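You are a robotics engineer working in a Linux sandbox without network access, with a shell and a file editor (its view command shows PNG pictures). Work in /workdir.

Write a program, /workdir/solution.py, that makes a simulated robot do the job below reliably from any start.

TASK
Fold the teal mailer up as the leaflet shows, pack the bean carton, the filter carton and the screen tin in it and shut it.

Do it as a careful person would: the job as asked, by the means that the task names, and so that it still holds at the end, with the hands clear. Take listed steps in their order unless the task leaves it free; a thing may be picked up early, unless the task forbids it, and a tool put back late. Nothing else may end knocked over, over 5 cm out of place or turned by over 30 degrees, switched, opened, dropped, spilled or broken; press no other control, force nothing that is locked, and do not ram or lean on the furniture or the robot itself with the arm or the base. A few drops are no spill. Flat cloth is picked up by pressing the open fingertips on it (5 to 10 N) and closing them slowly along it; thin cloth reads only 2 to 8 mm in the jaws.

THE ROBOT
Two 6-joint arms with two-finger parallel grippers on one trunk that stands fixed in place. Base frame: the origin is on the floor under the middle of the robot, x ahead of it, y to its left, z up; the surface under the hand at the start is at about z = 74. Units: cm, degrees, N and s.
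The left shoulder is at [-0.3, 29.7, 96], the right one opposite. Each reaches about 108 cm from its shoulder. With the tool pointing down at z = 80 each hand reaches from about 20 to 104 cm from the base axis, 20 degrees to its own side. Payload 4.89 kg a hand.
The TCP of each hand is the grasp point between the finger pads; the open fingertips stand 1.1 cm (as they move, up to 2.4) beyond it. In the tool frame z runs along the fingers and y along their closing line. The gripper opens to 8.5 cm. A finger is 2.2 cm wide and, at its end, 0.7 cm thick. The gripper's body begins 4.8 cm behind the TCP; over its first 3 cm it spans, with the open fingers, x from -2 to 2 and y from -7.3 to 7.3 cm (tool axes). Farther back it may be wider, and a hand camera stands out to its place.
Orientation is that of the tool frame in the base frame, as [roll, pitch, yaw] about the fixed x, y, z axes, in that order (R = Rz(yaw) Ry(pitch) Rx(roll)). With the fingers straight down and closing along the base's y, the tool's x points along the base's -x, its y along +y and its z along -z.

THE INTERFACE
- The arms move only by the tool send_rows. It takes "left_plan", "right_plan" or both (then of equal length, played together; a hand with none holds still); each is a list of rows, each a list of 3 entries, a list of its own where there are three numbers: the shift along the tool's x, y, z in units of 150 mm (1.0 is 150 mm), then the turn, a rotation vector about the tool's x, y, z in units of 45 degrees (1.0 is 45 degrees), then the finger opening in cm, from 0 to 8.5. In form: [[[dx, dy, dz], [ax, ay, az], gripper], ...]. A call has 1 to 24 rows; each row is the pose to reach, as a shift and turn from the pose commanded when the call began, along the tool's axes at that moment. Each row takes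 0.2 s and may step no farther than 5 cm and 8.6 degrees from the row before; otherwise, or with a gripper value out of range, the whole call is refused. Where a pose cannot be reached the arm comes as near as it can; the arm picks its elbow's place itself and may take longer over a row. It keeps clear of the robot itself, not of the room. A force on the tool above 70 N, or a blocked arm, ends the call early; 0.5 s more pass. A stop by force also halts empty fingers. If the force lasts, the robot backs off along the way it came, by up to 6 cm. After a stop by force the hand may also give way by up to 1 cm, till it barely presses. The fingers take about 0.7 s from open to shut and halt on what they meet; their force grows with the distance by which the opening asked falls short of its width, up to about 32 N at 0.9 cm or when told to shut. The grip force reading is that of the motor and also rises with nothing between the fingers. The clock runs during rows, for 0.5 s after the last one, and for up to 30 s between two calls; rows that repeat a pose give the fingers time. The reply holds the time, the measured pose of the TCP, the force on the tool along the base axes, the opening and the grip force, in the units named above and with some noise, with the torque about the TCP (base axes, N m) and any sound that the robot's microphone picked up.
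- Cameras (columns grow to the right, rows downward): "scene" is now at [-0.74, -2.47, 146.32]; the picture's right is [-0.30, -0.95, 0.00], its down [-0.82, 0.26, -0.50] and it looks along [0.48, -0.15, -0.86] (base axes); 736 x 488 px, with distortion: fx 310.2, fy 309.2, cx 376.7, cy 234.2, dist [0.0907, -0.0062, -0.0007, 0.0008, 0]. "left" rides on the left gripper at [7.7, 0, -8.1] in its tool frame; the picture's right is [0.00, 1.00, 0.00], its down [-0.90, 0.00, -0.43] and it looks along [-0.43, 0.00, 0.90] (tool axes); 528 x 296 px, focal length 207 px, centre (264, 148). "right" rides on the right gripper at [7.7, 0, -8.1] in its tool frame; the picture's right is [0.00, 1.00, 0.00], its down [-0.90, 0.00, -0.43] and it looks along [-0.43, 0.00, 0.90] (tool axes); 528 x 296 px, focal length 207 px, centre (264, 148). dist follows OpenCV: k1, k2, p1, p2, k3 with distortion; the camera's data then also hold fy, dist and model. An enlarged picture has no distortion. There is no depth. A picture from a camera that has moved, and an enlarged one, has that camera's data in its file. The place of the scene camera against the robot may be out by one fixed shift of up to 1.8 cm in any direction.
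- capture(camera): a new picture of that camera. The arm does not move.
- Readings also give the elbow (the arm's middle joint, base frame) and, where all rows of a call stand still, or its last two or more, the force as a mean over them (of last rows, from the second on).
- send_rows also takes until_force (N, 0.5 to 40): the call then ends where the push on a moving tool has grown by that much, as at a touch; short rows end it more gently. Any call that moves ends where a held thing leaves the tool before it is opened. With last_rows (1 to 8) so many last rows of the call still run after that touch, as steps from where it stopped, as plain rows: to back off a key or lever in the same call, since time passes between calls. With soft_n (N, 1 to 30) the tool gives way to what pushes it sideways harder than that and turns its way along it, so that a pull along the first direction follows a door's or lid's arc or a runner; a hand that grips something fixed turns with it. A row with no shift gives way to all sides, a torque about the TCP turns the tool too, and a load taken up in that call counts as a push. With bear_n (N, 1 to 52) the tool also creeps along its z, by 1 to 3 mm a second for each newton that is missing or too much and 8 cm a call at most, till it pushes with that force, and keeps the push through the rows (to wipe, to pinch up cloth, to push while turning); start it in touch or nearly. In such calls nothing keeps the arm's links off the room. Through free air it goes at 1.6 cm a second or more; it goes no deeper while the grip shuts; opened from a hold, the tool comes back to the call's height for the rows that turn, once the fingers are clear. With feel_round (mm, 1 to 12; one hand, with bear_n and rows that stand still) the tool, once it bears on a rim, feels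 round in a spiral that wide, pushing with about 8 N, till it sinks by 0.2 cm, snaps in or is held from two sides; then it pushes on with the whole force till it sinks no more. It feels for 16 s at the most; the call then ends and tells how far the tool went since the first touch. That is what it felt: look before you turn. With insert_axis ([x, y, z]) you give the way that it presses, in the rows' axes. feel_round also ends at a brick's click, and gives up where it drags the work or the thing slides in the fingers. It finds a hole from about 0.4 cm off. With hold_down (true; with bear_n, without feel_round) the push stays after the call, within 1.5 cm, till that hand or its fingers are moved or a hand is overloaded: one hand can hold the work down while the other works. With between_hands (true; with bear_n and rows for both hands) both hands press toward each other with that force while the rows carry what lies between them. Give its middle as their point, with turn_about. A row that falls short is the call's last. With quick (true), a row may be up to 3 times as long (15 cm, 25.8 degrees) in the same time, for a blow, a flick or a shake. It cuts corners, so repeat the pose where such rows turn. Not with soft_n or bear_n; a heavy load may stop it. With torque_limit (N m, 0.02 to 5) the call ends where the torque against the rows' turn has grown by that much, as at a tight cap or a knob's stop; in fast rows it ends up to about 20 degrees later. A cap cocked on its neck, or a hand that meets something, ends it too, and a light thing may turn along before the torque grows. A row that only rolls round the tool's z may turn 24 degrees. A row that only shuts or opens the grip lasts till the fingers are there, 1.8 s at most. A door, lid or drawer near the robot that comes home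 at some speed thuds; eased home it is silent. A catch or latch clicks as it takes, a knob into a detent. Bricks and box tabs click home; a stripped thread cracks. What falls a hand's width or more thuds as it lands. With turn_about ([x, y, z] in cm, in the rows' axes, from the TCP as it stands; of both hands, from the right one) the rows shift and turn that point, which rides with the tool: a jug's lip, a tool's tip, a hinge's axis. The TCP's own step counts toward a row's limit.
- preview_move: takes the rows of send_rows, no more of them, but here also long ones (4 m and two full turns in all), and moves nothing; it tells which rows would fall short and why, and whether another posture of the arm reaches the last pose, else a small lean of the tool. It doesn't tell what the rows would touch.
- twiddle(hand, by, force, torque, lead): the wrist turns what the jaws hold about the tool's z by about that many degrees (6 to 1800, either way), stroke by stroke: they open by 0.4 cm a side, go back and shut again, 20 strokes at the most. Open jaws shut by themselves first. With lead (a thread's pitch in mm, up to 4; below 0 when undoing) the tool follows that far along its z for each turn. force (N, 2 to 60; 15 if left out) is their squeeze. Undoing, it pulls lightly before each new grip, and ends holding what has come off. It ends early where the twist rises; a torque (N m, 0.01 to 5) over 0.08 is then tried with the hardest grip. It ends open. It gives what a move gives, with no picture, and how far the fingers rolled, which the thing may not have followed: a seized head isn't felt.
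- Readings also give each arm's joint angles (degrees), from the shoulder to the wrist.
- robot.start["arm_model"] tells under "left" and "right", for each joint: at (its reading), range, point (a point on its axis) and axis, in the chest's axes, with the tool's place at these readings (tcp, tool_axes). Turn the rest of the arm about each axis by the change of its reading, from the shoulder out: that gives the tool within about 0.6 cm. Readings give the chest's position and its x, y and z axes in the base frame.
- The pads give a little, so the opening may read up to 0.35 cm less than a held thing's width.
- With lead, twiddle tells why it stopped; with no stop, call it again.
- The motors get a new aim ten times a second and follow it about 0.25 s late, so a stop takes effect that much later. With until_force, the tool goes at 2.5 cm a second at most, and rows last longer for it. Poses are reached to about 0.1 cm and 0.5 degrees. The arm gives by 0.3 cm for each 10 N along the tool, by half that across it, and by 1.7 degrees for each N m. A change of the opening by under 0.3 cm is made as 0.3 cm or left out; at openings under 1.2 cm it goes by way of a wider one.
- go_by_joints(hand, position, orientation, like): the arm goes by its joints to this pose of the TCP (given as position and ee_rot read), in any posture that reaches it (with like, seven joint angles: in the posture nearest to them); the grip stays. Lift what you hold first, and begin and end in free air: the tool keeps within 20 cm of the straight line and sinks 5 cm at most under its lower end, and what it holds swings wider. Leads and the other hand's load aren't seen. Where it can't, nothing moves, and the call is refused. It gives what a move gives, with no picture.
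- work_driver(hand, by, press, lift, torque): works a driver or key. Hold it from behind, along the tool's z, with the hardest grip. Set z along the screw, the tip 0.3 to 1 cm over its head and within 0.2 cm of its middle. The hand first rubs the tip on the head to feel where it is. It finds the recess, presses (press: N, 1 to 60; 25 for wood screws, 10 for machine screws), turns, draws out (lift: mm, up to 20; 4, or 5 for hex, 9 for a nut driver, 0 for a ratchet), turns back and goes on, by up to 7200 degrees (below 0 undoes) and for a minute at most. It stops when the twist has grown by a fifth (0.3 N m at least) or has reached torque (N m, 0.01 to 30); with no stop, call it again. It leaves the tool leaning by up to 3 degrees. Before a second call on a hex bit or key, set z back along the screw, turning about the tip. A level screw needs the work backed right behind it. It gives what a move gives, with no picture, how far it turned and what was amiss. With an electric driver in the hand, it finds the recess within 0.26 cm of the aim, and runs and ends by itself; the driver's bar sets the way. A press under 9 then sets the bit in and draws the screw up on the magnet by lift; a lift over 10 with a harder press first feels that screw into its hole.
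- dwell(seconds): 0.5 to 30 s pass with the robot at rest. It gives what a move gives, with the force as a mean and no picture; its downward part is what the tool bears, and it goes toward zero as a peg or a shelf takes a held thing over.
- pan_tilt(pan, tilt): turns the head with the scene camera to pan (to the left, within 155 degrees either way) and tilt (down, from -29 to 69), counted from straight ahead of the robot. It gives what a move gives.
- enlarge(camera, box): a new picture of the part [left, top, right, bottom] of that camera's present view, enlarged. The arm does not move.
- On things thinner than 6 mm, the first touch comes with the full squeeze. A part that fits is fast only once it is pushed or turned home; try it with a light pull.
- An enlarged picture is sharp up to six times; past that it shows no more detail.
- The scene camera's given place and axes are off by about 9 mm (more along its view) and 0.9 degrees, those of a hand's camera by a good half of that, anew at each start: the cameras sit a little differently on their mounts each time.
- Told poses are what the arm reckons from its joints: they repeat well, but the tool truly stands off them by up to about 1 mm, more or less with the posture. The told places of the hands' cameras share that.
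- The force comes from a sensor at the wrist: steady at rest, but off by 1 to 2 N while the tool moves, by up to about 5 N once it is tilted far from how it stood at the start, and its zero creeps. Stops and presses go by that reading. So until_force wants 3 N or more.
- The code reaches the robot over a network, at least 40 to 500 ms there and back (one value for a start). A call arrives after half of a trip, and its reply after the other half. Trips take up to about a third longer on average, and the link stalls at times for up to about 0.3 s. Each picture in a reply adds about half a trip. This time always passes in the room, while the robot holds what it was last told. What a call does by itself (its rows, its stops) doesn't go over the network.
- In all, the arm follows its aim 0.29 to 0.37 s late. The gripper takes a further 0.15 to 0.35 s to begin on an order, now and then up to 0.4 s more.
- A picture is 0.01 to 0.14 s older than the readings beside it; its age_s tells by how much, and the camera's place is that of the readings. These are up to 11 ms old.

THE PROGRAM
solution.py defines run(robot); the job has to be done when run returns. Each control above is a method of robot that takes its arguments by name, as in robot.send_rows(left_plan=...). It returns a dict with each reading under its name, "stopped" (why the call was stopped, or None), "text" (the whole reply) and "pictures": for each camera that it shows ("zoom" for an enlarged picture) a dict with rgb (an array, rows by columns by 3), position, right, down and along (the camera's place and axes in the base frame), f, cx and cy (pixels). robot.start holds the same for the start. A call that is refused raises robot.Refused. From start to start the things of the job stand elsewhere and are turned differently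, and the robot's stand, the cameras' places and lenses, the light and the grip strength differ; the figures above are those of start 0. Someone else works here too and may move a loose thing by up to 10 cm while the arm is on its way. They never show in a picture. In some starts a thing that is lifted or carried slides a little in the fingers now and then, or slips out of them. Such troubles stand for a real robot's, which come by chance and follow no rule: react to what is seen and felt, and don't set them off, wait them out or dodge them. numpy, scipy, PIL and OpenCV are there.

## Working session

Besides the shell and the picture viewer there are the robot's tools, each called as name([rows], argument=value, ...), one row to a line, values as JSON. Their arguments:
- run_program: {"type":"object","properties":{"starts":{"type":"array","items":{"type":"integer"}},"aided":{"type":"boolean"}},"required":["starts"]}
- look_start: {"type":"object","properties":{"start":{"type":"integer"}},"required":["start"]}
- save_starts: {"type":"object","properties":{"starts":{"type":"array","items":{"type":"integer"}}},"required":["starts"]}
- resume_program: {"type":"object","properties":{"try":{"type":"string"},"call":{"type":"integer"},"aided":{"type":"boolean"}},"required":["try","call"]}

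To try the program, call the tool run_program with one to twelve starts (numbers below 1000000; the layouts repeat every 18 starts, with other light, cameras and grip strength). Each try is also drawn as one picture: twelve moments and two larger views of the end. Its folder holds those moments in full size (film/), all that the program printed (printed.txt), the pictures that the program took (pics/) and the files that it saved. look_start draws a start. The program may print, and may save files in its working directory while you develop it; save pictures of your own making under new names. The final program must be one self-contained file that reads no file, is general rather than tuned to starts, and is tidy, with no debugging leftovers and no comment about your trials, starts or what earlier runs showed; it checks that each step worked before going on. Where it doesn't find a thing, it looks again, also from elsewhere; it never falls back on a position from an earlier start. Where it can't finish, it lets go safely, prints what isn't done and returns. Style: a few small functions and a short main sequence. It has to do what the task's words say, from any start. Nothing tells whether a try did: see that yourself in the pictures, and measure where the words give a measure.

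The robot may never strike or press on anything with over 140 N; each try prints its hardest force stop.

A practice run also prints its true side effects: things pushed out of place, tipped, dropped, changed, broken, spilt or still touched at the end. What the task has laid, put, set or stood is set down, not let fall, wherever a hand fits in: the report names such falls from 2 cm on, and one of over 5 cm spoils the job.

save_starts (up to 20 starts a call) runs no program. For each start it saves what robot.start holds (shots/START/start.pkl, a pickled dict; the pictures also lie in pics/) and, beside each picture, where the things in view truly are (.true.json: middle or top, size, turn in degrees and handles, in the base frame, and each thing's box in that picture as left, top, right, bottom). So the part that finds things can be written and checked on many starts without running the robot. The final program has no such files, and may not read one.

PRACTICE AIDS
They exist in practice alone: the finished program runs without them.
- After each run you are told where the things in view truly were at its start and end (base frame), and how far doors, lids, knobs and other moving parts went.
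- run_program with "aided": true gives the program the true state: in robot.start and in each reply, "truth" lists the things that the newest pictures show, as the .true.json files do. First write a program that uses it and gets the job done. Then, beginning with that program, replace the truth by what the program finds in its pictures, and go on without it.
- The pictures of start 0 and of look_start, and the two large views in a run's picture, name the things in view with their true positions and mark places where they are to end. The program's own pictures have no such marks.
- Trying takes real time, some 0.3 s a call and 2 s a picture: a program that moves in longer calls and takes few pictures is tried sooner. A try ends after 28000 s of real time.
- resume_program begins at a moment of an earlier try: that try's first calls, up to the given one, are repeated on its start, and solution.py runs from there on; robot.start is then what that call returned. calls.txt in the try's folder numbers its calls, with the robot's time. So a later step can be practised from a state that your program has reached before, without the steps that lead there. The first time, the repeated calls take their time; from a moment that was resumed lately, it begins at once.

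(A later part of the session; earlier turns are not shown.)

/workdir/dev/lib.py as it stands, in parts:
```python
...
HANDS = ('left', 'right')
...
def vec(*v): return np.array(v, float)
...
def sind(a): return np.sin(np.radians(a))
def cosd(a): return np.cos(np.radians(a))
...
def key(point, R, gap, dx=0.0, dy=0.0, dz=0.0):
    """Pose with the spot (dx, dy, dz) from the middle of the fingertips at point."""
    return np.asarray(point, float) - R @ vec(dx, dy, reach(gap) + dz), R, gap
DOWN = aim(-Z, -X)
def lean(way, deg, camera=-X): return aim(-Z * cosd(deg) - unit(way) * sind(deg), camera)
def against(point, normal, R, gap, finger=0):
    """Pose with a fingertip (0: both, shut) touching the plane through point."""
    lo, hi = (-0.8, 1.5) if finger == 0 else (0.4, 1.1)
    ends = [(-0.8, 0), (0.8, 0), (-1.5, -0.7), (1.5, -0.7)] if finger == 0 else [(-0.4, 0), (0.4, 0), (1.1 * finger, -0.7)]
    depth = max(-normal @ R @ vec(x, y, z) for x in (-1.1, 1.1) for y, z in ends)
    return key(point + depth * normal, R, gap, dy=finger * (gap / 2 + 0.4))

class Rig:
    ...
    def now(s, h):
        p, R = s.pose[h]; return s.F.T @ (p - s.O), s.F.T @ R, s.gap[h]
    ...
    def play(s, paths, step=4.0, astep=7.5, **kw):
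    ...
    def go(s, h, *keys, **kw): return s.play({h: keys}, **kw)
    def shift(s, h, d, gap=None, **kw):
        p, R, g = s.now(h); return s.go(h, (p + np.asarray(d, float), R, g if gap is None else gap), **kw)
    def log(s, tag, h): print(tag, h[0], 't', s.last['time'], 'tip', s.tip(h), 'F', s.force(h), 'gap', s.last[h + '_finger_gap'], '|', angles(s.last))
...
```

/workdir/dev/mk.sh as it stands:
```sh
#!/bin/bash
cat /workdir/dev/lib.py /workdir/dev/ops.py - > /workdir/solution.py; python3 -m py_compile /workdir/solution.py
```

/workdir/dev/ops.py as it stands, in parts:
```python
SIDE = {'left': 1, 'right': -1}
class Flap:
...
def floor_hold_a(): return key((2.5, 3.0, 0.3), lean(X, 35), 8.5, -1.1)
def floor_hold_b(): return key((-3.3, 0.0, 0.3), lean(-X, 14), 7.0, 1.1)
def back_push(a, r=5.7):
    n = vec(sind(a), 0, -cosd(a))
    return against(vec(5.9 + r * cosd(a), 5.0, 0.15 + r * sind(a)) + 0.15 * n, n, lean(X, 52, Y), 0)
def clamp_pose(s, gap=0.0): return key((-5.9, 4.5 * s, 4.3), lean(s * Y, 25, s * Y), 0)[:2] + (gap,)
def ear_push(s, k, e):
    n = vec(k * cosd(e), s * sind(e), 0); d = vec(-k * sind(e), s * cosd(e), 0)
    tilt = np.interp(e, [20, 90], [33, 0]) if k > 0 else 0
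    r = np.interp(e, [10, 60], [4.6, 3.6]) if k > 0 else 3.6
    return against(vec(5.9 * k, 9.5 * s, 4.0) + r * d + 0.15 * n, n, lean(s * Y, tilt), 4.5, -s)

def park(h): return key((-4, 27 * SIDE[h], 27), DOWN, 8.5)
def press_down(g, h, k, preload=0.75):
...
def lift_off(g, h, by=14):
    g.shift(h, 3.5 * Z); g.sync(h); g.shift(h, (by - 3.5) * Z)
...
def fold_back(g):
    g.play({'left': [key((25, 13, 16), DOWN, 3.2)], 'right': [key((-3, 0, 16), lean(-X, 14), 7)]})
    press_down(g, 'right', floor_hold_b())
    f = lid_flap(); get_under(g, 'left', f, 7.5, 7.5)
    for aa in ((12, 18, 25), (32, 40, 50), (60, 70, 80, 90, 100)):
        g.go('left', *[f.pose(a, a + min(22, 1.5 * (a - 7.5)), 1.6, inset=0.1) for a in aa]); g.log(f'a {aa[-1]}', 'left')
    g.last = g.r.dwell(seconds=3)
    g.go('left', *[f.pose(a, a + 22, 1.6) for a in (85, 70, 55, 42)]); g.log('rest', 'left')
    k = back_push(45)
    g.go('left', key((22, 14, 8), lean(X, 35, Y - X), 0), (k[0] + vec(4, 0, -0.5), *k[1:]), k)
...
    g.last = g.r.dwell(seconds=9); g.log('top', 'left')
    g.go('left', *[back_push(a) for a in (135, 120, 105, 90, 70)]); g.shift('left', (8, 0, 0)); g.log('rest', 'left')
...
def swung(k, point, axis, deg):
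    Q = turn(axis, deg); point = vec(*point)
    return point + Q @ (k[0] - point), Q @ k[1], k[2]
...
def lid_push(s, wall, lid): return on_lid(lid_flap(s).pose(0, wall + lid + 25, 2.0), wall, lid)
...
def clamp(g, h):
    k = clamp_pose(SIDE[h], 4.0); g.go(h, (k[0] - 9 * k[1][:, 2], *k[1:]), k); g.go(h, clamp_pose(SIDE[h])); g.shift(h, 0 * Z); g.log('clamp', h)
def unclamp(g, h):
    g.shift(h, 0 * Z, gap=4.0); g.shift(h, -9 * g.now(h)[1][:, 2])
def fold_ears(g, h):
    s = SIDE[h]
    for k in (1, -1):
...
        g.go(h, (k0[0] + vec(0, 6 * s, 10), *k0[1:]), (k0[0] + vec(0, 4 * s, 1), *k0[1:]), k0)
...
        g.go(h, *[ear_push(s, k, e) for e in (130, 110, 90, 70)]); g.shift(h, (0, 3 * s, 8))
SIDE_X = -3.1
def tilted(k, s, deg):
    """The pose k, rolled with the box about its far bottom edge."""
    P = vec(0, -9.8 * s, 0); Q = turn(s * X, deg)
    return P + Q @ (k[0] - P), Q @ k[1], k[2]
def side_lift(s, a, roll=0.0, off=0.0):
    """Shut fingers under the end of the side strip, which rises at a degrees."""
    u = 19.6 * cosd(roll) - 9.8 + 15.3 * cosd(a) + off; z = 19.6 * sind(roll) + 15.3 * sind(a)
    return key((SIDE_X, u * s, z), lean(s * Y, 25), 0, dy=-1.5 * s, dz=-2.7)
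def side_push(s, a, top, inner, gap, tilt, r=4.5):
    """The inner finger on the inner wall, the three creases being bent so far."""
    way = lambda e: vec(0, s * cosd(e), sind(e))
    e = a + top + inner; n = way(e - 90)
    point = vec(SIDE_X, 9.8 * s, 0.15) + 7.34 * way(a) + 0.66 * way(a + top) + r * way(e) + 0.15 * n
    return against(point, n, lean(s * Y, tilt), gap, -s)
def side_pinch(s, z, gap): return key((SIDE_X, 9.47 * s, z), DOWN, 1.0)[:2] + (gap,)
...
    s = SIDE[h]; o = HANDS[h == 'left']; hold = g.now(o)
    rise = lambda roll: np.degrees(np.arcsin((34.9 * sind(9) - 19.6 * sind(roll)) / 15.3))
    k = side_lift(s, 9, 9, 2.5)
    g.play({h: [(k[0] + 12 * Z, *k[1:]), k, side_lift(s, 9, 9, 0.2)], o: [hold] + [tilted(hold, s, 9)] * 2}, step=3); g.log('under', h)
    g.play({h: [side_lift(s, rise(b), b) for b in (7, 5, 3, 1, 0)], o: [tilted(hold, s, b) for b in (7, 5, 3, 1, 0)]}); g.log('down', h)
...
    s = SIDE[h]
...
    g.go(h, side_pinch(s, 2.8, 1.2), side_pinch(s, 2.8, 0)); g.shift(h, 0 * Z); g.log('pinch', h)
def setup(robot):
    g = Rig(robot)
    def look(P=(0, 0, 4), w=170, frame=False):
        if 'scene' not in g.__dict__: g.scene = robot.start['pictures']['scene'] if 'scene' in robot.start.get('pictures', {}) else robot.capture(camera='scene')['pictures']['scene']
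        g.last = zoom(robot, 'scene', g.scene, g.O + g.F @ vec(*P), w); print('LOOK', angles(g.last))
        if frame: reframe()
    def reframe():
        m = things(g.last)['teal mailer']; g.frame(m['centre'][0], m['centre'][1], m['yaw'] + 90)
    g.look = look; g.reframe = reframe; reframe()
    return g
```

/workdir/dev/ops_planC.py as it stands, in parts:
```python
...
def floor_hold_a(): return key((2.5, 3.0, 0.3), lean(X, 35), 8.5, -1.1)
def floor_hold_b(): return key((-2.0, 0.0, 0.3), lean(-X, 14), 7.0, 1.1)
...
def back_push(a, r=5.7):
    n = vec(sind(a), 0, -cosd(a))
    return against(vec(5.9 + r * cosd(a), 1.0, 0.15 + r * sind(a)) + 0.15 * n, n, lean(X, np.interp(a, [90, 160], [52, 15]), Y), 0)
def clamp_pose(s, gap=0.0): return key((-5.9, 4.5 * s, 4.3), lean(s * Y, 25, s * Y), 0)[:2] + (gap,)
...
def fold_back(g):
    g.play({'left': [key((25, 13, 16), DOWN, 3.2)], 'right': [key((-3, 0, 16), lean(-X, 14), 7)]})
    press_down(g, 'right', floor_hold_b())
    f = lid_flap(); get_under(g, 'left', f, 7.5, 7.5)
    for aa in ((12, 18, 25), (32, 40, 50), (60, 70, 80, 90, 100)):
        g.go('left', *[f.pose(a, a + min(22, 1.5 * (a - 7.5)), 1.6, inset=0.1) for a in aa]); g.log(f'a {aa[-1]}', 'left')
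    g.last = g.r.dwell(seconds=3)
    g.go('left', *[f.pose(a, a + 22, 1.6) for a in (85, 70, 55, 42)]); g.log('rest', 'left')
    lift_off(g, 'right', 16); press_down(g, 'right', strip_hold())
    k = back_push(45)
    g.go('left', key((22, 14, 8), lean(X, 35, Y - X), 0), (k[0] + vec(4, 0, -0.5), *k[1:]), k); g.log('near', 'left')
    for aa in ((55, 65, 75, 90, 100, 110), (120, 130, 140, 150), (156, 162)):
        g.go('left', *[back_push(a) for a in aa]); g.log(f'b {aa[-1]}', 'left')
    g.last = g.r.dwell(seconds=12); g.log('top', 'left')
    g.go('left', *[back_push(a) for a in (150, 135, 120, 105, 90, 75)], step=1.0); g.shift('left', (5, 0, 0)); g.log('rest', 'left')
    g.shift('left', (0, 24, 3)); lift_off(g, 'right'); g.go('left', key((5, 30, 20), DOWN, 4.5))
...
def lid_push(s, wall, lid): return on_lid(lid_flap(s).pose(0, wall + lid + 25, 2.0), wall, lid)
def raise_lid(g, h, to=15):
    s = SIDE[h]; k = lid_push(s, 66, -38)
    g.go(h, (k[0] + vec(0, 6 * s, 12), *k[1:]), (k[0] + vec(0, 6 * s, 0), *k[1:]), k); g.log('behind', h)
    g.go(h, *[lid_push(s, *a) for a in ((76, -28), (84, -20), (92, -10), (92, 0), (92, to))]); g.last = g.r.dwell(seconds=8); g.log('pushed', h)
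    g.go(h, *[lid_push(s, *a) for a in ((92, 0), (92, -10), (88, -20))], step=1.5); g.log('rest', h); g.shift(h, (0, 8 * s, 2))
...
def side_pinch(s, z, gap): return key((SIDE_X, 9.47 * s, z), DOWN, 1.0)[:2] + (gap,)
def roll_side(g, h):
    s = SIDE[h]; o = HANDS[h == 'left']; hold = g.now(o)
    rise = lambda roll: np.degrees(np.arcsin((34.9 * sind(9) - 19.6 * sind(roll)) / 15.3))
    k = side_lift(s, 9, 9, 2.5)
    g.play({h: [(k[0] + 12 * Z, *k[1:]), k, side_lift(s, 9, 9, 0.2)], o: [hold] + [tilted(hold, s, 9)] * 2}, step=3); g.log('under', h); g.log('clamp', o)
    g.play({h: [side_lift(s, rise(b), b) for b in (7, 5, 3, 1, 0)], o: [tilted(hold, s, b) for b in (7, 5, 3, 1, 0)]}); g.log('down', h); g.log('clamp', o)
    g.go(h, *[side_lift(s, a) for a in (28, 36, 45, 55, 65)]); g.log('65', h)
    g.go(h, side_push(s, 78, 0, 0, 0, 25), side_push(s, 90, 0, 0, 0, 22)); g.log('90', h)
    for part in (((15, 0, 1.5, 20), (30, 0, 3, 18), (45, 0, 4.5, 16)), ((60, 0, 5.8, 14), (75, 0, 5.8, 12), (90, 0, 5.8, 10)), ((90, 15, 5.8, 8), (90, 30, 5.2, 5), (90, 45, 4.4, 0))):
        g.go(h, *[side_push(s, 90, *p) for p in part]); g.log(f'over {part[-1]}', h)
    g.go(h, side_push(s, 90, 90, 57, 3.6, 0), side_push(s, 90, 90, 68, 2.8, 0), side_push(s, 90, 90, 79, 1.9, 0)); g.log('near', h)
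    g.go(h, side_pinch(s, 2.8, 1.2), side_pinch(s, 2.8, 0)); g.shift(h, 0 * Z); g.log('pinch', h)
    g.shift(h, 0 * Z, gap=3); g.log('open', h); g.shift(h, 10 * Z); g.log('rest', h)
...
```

```bash
cd /workdir; sed -n 12,46p runs/025_start14/printed.txt | cut -c1-190; tail -1 runs/025_start14/calls.txt
```

```text
rest l t 67.5 tip [18.97 11.76  9.27] F [ 0.73  0.23 -1.5 ] gap 3.17 | bw=43 fw=87 lfe=-12 llw=1 l=8 rfe=-12 @[45.2, 11.8, 74.1] -84.0 0
   stopped: 68.3 stopped in row 1 (right hand): the held thing left the tool; the commanded pose is now the measured one
touch r t 76.4 tip [  0.17 -20.     0.68] F [-1.46 -0.56  6.7 ] gap 7.95 | bw=43 llw=1 l=8 rfe=-12 @[45.2, 11.8, 74.1] -84.0 0
hold r t 78.7 tip [  0.19 -19.83   0.38] F [-2.55 -9.39 27.4 ] gap 8.51 | bw=43 llw=1 l=8 rfe=-12 @[45.2, 11.8, 74.2] -84.0 0
near l t 82.8 tip [11.14  1.08  3.02] F [ 0.08 -0.21 -1.4 ] gap 0.0 | bw=54 llw=1 l=8 rfe=-12 @[45.2, 11.8, 74.2] -84.0 0
b 110 l t 84.8 tip [4.56 1.11 5.67] F [ 3.29 -0.23 -1.4 ] gap 0.0 | bw=106 fw=87 llw=1 l=8 rfe=-12 riw=1 @[45.0, 11.8, 74.3] -84.0 1
b 150 l t 86.3 tip [1.59 1.   3.8 ] F [ 8.54 -0.05 11.  ] gap 0.0 | bw=140 fw=87 lbe=-4 llw=1 l=8 rbe=-4 rfe=-12 riw=1 rwt=-1 @[44.9, 11.9, 74.1] -83.0 0
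b 162 l t 87.5 tip [1.28 0.99 3.37] F [10.9   1.42 29.4 ] gap 0.0 | bw=145 fw=86 lbe=-15 llw=1 l=7 rbe=-15 rfe=-12 riw=1 rwt=-1 @[44.9, 11.9, 74.1] -83.0 0
top l t 100.1 tip [0.76 1.   2.55] F [ 4.29 -1.33 10.5 ] gap 0.0 | bw=155 fw=67 lbe=-55 l=-2 rbe=-55 rfe=-12 riw=1 rwt=-1 @[44.9, 11.9, 74.1] -83.0 0
rest l t 104.4 tip [13.31  1.11  5.35] F [-0.52 -0.15 -0.9 ] gap 0.0 | bw=95 lbe=-29 l=6 rbe=-29 rfe=-12 riw=1 rwt=-1 @[44.9, 11.9, 74.2] -83.0 0
   stopped: 107.6 stopped in row 1 (right hand): the held thing left the tool; the commanded pose is now the measured one
LOOK bw=95 l=6 rbe=-29 rfe=-12 riw=1 rwt=-1 @[44.9, 11.9, 74.1] -83.0 0
clamp r t 118.1 tip [-5.92 -4.44  4.35] F [ 1.07 -0.33  0.2 ] gap 0.0 | bw=93 fw=61 l=6 rbe=-29 rfe=-4 riw=1 rwt=-1 @[47.9, 13.6, 76.3] -83.0 20
behind l t 122.3 tip [10.8  10.37  3.3 ] F [ 1.03  0.18 -1.7 ] gap 0.0 | bw=87 fw=67 lbe=-29 lfe=-10 rfe=-9 rwt=-1 @[46.8, 11.9, 74.1] -96.0 0
ear 1 45 l t 124.3 tip [ 3.88 13.56  3.25] F [ 1.33  0.14 -1.3 ] gap 0.0 | bw=87 fw=68 lbe=-29 lfe=-10 rfe=-9 rwt=-1 @[46.8, 11.9, 74.1] -96.0 0
ear 1 155 l t 126.4 tip [3.19 6.57 3.25] F [ 0.12  0.19 -0.8 ] gap 0.0 | bw=87 fw=68 lbe=-29 lfe=-12 l=6 rfe=-9 @[46.6, 11.6, 74.1] -95.0 0
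rest l t 137.8 tip [ 2.68 16.97 10.31] F [ 1.04  0.28 -1.3 ] gap 0.0 | bw=87 fw=70 lfe=-13 rfe=-10 rwt=-1 @[46.4, 11.6, 74.2] -95.0 0
behind l t 140.9 tip [-8.72 14.71  3.95] F [-0.17  0.22 -0.4 ] gap 4.56 | bw=87 fw=70 lfe=-13 l=6 rbe=-29 rfe=-10 rwt=-1 @[46.4, 11.6, 74.1] -95.0 0
ear -1 45 l t 142.7 tip [-4.6  15.9   3.96] F [-0.73 -0.21  0.5 ] gap 4.56 | bw=86 fw=72 lfe=-9 rbe=-29 rfe=-10 rwt=-1 @[46.6, 11.2, 74.1] -99.0 0
ear -1 155 l t 144.8 tip [-2.9   9.62  3.96] F [ 0.05  0.4  -0.3 ] gap 4.56 | bw=85 fw=76 lfe=-10 l=6 rbe=-29 rfe=-10 rwt=-1 @[46.9, 9.1, 74.1] -113.0 0
rest l t 155.3 tip [-3.07 19.85 10.94] F [-0.25 -0.37 -0.9 ] gap 4.56 | bw=85 fw=76 lfe=-10 l=6 rbe=-29 rfe=-10 riw=1 rwt=-1 @[46.9, 9.1, 74.1] -113.0 0
LOOK bw=85 lfe=-10 l=6 rbe=-29 rfe=-10 riw=1 rwt=-1 @[45.6, 9.0, 74.1] -114.0 0
clamp l t 171.0 tip [-5.72  4.59  4.71] F [2.64 0.96 8.5 ] gap 0.32 | bw=83 fw=89 lbe=-29 lfe=-9 l=6 rfe=-9 @[45.1, 7.3, 74.2] -114.0 0
behind r t 174.6 tip [ 10.7  -10.24   3.3 ] F [-0.52 -0.56 -0.7 ] gap 0.0 | bw=84 fw=89 lbe=-29 lfe=-9 l=5 rbe=-27 @[45.1, 7.3, 74.2] -114.0 0
ear 1 45 r t 176.5 tip [  4.25 -13.74   3.49] F [ 12.   -11.95   3.7 ] gap 0.0 | fw=91 lfe=-9 low=1 rbe=14 rfe=-9 row=-4 rwt=3 @[44.3, 7.5, 74.3] -117.0 1
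ear 1 155 r t 178.7 tip [ 3.03 -7.37  3.9 ] F [  5.03 -36.62  15.5 ] gap 0.0 | bw=126 fw=102 lfe=-10 llw=-1 low=3 l=-50 rbe=18 rfe=-9 rlw=35 row=-11 rwt=8 @[44.6, 11.2, 74.6] -119.0 3
rest r t 189.3 tip [  2.59 -17.    10.27] F [-0.63 -0.06 -0.1 ] gap 0.0 | bw=88 fw=90 lbe=-29 lfe=-10 low=1 rbe=4 rfe=-10 riw=1 rlw=14 row=-1 rwt=1 @[46.2, 10.2, 74.2] -114.0 0
behind r t 192.4 tip [ -8.84 -14.75   4.02] F [ 0.08 -0.18 -0.1 ] gap 4.51 | bw=87 fw=90 lbe=-29 lfe=-10 rbe=4 rfe=-10 riw=1 row=-1 rwt=1 @[46.2, 10.2, 74.2] -114.0 0
ear -1 45 r t 194.2 tip [ -4.64 -15.93   4.01] F [-1.67 -0.19 -0.5 ] gap 4.51 | bw=86 fw=90 lbe=-29 lfe=-10 rbe=4 rfe=24 riw=1 row=-1 rwt=1 @[46.3, 10.3, 74.2] -113.0 0
ear -1 155 r t 196.3 tip [-2.97 -9.57  4.  ] F [ 1.1  -1.48  0.1 ] gap 4.48 | bw=86 fw=90 lbe=-29 lfe=-10 rbe=4 rfe=136 riw=1 rlw=14 row=-1 rwt=1 @[46.1, 10.2, 74.2] -114.0 0
rest r t 206.8 tip [ -3.08 -19.85  10.99] F [-0.07  0.41 -0.5 ] gap 4.51 | bw=85 fw=90 lbe=-29 lfe=-10 rfe=79 riw=1 rlw=14 row=-1 rwt=1 @[46.2, 10.2, 74.2] -114.0 0
LOOK bw=85 fw=90 lbe=-29 lfe=-10 rfe=79 riw=1 rlw=14 row=-1 rwt=1 @[46.2, 10.2, 74.2] -114.0 0
   TEXT 209.1 ["right hand out of reach, approached as far as the arm can: row 7 (row 7: the arm would meet the robot's body; short by 0.5 cm and 0.0 degrees)"]
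   resync right 209.1 4.25
under r t 209.1 tip [ -3.12 -27.42   5.94] F [-0.39  0.38  0.  ] gap 0.0 | bw=84 fw=91 lbe=-28 lfe=-10 low=6 l=-21 rfe=79 riw=1 row=-1 rwt=1 @[46.3, 10.4, 75.3] -114.0 6
101 228.5 s enlarge
```

```bash
cd /workdir; cp dev/ops.py dev/ops_planC.py; python3 - <<'E'
s=open('dev/ops.py').read()
s=s.replace("def floor_hold_b(): return key((-2.0, 0.0, 0.3), lean(-X, 14), 7.0, 1.1)\ndef strip_hold(): return key((0, -21.0, 0.3), lean(-Y, 20, -Y), 8.0, 1.1)","def floor_hold_b(): return key((-3.3, 0.0, 0.3), lean(-X, 14), 7.0, 1.1)")
s=s.replace("vec(5.9 + r * cosd(a), 1.0, 0.15 + r * sind(a)) + 0.15 * n, n, lean(X, np.interp(a, [90, 160], [52, 15]), Y), 0)","vec(5.9 + r * cosd(a), 5.0, 0.15 + r * sind(a)) + 0.15 * n, n, lean(X, 52, Y), 0)")
a=s.index("def ear_push"); b=s.index("def park")
s=s[:a]+'''def ear_push(s, k, e):
    n = vec(k * cosd(e), s * sind(e), 0); d = vec(-k * sind(e), s * cosd(e), 0)
    tilt = np.interp(e, [20, 90], [33, 0]) if k > 0 else 0
    r = np.interp(e, [10, 60], [4.6, 3.6]) if k > 0 else 3.6
    return against(vec(5.9 * k, 9.5 * s, 4.0) + r * d + 0.15 * n, n, lean(s * Y, tilt), 4.5, -s)

'''+s[b:]
a=s.index("    lift_off(g, 'right', 16); press_down"); b=s.index("def swung")
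s=s[:a]+'''    k = back_push(45)
    g.go('left', key((22, 14, 8), lean(X, 35, Y - X), 0), (k[0] + vec(4, 0, -0.5), *k[1:]), k)
    g.go('left', *[back_push(a) for a in (55, 65, 75, 90, 100, 110, 120, 130, 140, 150)])
    g.last = g.r.dwell(seconds=9); g.log('top', 'left')
    g.go('left', *[back_push(a) for a in (135, 120, 105, 90, 70)]); g.shift('left', (8, 0, 0)); g.log('rest', 'left')
    g.shift('left', (0, 22, 0)); lift_off(g, 'right'); g.go('left', key((5, 30, 20), DOWN, 4.5))
'''+s[b:]
a=s.index("def raise_lid"); b=s.index("def clamp(g, h)")
s=s[:a]+'''def prop_lid(g, h):
    s = SIDE[h]; k = lid_push(s, 64, -38)
    g.go(h, key((0, 22 * s, 22), DOWN, 3.2), (k[0] + vec(0, 9 * s, 8), *k[1:]), (k[0] + vec(0, 7 * s, 0), *k[1:]), k); g.log('behind', h)
    g.go(h, *[lid_push(s, *a) for a in ((72, -30), (80, -25), (86, -20), (92, -12))], step=1.5); g.log('propped', h)
'''+s[b:]
a=s.index("def fold_ears"); b=s.index("SIDE_X")
s=s[:a]+'''def fold_ears(g, h):
    s = SIDE[h]
    for k in (1, -1):
        k0 = ear_push(s, k, -26)
        g.go(h, (k0[0] + vec(0, 6 * s, 10), *k0[1:]), (k0[0] + vec(0, 4 * s, 1), *k0[1:]), k0)
        g.go(h, *[ear_push(s, k, e) for e in (0, 15, 30, 45, 60, 75, 90, 105, 120, 135, 155)])
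        g.last = g.r.dwell(seconds=7); g.log(f'ear {k}', h)
        g.go(h, *[ear_push(s, k, e) for e in (130, 110, 90, 70)]); g.shift(h, (0, 3 * s, 8))
'''+s[b:]
a=s.index("def roll_side"); b=s.index("def setup")
s=s[:a]+'''def raise_side(g, h):
    s = SIDE[h]; o = HANDS[h == 'left']; hold = g.now(o)
    rise = lambda roll: np.degrees(np.arcsin((34.9 * sind(9) - 19.6 * sind(roll)) / 15.3))
    k = side_lift(s, 9, 9, 2.5)
    g.play({h: [(k[0] + 12 * Z, *k[1:]), k, side_lift(s, 9, 9, 0.2)], o: [hold] + [tilted(hold, s, 9)] * 2}, step=3); g.log('under', h)
    g.play({h: [side_lift(s, rise(b), b) for b in (7, 5, 3, 1, 0)], o: [tilted(hold, s, b) for b in (7, 5, 3, 1, 0)]}); g.log('down', h)
    g.go(h, *[side_lift(s, a) for a in (28, 36, 45, 55, 65)], side_push(s, 78, 0, 0, 0, 25), side_push(s, 90, 0, 0, 0, 22))
    g.go(h, *[side_push(s, 90, *p) for p in ((15, 0, 1.5, 20), (30, 0, 3, 18), (45, 0, 4.5, 16), (55, 10, 5.8, 14), (55, 25, 5.8, 12), (55, 35, 5.8, 10))]); g.log('over', h)
def lock_side(g, h):
    s = SIDE[h]
    for p in ((65, 40, 5.8, 8), (70, 50, 5.2, 5), (75, 60, 4.4, 0), (80, 67, 3.6, 0), (85, 73, 2.8, 0), (88, 81, 1.9, 0)):
        g.go(h, side_push(s, 90, *p)); g.log(f'{p[:2]}', h)
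    g.go(h, side_pinch(s, 2.8, 1.2), side_pinch(s, 2.8, 0)); g.shift(h, 0 * Z); g.log('pinch', h)
'''+s[b:]
open('dev/ops.py','w').write(s)
E
dev/mk.sh <<'EOF'
def run(robot):
    g = setup(robot)
    raise_side(g, 'right'); unclamp(g, 'left'); g.log('free', 'right'); prop_lid(g, 'left'); g.look((0, -3, 4), 130); lock_side(g, 'right')
    g.shift('left', (3, 9, 0)); g.shift('left', (0, 3, 10)); g.log('off', 'left'); g.look((0, -3, 4), 130)
EOF
```

```text
(no output)
```

resume_program(try="021_start14", call=91, aided=true)

```text
start 14: the program ran to its end; ended at 228 s after 21 calls; force stops 0; side effects: gift box right side is still touched; gift box right inner is still touched; picture: runs/026_start14/film.png
truly, at the start (base frame, cm): teal mailer middle [45.3, 11.8, 74.1], turned -85.0 degrees; bean carton middle [70.0, -27.3, 74.9], turned 141.0 degrees; teal mailer inside top [45.7, 11.9, 74.3], turned -85.0 degrees; filter carton middle [58.4, -16.4, 74.8], turned 18.0 degrees; screen tin middle [48.2, -20.7, 74.8], turned 115.0 degrees; brew glass middle [65.1, -38.5, 79.0], turned -90.0 degrees; teal mailer left lid wing middle [63.1, 24.9, 74.1], turned to 0.0 degrees (shut 90.0, open 0.0); coffee flask middle [55.1, -38.6, 77.9], turned -90.0 degrees; water tank middle [65.1, -47.7, 79.6], turned -90.0 degrees; teal mailer left back ear middle [53.5, 24.8, 74.1], turned to 0.0 degrees (shut 90.0, open 0.0); teal mailer lid middle [64.1, 13.6, 74.1], turned to -0.0 degrees (shut 90.0, open 0.0); glass rack middle [65.1, -43.1, 75.7], turned -90.0 degrees; teal mailer tuck flap middle [73.1, 14.4, 74.1], turned to -0.0 degrees (shut 90.0, open 0.0); teal mailer back wall middle [54.8, 12.7, 74.1], turned to -0.0 degrees (shut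 90.0, open 0.0); drip sieve middle [55.1, -48.1, 74.7], turned -90.0 degrees; flask funnel middle [45.1, -38.6, 74.8], turned -90.0 degrees
truly, at the end (base frame, cm): teal mailer middle [45.0, 11.4, 74.1], turned -83.0 degrees; teal mailer inside top [45.4, 11.4, 74.3], turned -83.0 degrees; filter carton middle [58.4, -16.4, 74.8], turned 18.0 degrees; screen tin middle [50.6, -12.3, 74.8], turned 115.0 degrees; teal mailer right front ear middle [42.9, 1.5, 77.7], turned to 89.5 degrees (shut 90.0, open 0.0); teal mailer right wall top middle [46.2, 1.9, 81.4], turned to 95.2 degrees (shut 90.0, open 0.0); teal mailer right inner wall middle [46.0, 3.3, 78.0], turned to 68.1 degrees (shut 90.0, open 0.0); teal mailer right outer wall middle [46.2, 1.6, 77.8], turned to 89.3 degrees (shut 90.0, open 0.0); teal mailer right back ear middle [49.4, 2.4, 77.6], turned to 89.5 degrees (shut 90.0, open 0.0); teal mailer front wall middle [39.0, 10.6, 77.8], turned to 88.4 degrees (shut 90.0, open 0.0); teal mailer back wall middle [50.8, 12.1, 77.8], turned to 91.0 degrees (shut 90.0, open 0.0); teal mailer right lid wing middle [54.5, 1.1, 86.7], turned to -0.0 degrees (shut 90.0, open 0.0); teal mailer lid middle [53.0, 12.4, 86.7], turned to -25.3 degrees (shut 90.0, open 0.0); teal mailer left front ear middle [40.4, 20.6, 77.7], turned to 84.9 degrees (shut 90.0, open 0.0); teal mailer left lid wing middle [51.5, 23.8, 86.7], turned to 1.4 degrees (shut 90.0, open 0.0); teal mailer left back ear middle [46.9, 21.8, 77.6], turned to 76.5 degrees (shut 90.0, open 0.0)
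truly, parts that move: teal mailer left lid wing turns from 90 (shut) to 0 (open) degrees: 0 at the start, 0 to 1.4 on the way, 1.4 at the end; teal mailer left back ear turns from 90 (shut) to 0 (open) degrees: 0 at the start, 0 to 76.6 on the way, 76.5 at the end; teal mailer lid turns from 90 (shut) to 0 (open) degrees: -0 at the start, -29.3 to -0 on the way, -25.3 at the end; teal mailer tuck flap turns from 90 (shut) to 0 (open) degrees: -0 at the start, -0.5 to -0 on the way, -0.5 at the end; teal mailer back wall turns from 90 (shut) to 0 (open) degrees: -0 at the start, -0 to 91.7 on the way, 91 at the end; teal mailer left front ear turns from 90 (shut) to 0 (open) degrees: 85.1 at the start, 84.9 to 85.1 on the way, 84.9 at the end; teal mailer front wall turns from 90 (shut) to 0 (open) degrees: 90 at the start, 88.4 to 90 on the way, 88.4 at the end; teal mailer left outer wall turns from 90 (shut) to 0 (open) degrees: 0.1 at the start, 0.1 to 8.8 on the way, 0.4 at the end
under r t 196.4 tip [ -3.11 -25.17   2.35] F [ 0.28 -0.23 -0.8 ] gap 0.0 | bw=70 fw=90 lbe=77 lfe=85 low=9 rfe=83 @[45.1, 11.9, 75.7] -84.0 9
down r t 198.2 tip [ -3.07 -24.46   2.44] F [ 0.31 -2.75 -0.2 ] gap 0.0 | bw=70 fw=90 lbe=77 lfe=85 low=1 rbe=77 rfe=83 riw=8 row=10 rwt=8 @[45.1, 11.9, 74.2] -84.0 0
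over r t 202.3 tip [-3.14 -8.06  7.53] F [-1.2   0.03  3.  ] gap 5.84 | bw=69 fw=90 lbe=77 lfe=85 rbe=98 rfe=90 riw=27 row=90 rwt=61 @[45.1, 11.8, 74.2] -84.0 0
free r t 205.2 tip [-3.16 -8.08  7.52] F [ 1.08 -0.21  2.3 ] gap 5.84 | bw=69 fw=90 lbe=77 lfe=85 rbe=98 rfe=90 riw=28 row=90 rwt=61 @[45.1, 11.8, 74.1] -84.0 0
behind l t 210.5 tip [17.88 11.81  8.43] F [ 0.6  -0.06 -1.1 ] gap 3.2 | bw=69 fw=89 lbe=77 llw=1 l=-29 rbe=97 rfe=90 riw=28 row=89 rwt=61 @[45.2, 11.9, 74.1] -84.0 0
propped l t 213.3 tip [ 8.07 11.32 14.39] F [ 1.31  0.06 -1.4 ] gap 3.2 | bw=92 fw=89 llw=1 l=-20 rbe=90 rfe=89 riw=26 row=89 rwt=63 @[44.4, 12.1, 74.1] -79.0 0
LOOK bw=92 fw=89 llw=1 l=-20 rbe=90 rfe=89 riw=26 row=89 rwt=64 @[44.4, 12.1, 74.1] -79.0 0
(65, 40) r t 214.6 tip [-3.2  -8.1   6.45] F [-0.3   0.03  2.3 ] gap 5.84 | bw=91 fw=88 llw=1 l=-20 rbe=90 rfe=89 riw=27 row=89 rwt=77 @[44.3, 12.1, 74.1] -79.0 0
(70, 50) r t 216.1 tip [-3.14 -8.12  5.57] F [-0.09  0.11  2.1 ] gap 5.25 | bw=91 fw=88 llw=1 l=-21 rbe=90 rfe=90 riw=30 row=89 rwt=87 @[44.2, 11.9, 74.1] -78.0 0
(75, 60) r t 217.7 tip [-3.15 -8.34  4.82] F [-0.3   0.94  2.2 ] gap 4.48 | bw=91 fw=88 llw=1 l=-22 rbe=90 rfe=89 riw=33 row=89 rwt=98 @[44.2, 11.8, 74.1] -77.0 0
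(80, 67) r t 219.2 tip [-3.14 -8.55  4.13] F [-0.53 -0.25  3.5 ] gap 3.65 | bw=91 fw=88 llw=1 l=-22 rbe=90 rfe=90 riw=46 row=89 rwt=98 @[44.1, 11.8, 74.1] -77.0 0
(85, 73) r t 220.8 tip [-3.14 -8.87  3.6 ] F [0.01 0.1  3.3 ] gap 2.69 | bw=91 fw=88 llw=1 l=-22 rbe=90 rfe=90 riw=60 row=89 rwt=98 @[44.2, 11.9, 74.1] -78.0 0
(88, 81) r t 222.5 tip [-3.17 -9.07  3.46] F [0.16 3.4  8.  ] gap 2.32 | bw=91 fw=88 llw=1 l=-19 rbe=90 rfe=90 riw=66 row=89 rwt=97 @[44.4, 11.7, 74.1] -79.0 0
pinch r t 224.6 tip [-3.07 -9.26  3.47] F [-0.79  6.82 15.4 ] gap 2.21 | bw=91 fw=88 llw=1 l=-14 rbe=90 rfe=90 riw=67 row=89 rwt=96 @[44.8, 11.5, 74.1] -82.0 0
off l t 227.3 tip [11.07 23.39 24.43] F [ 0.49 -0.15 -1.2 ] gap 3.2 | bw=91 fw=88 lfe=85 llw=1 l=-25 rbe=90 rfe=90 riw=68 row=89 rwt=95 @[45.0, 11.4, 74.1] -83.0 0
LOOK bw=91 fw=88 lfe=85 llw=1 l=-25 rbe=90 rfe=90 riw=68 row=89 rwt=95 @[45.0, 11.4, 74.1] -83.0 0
```

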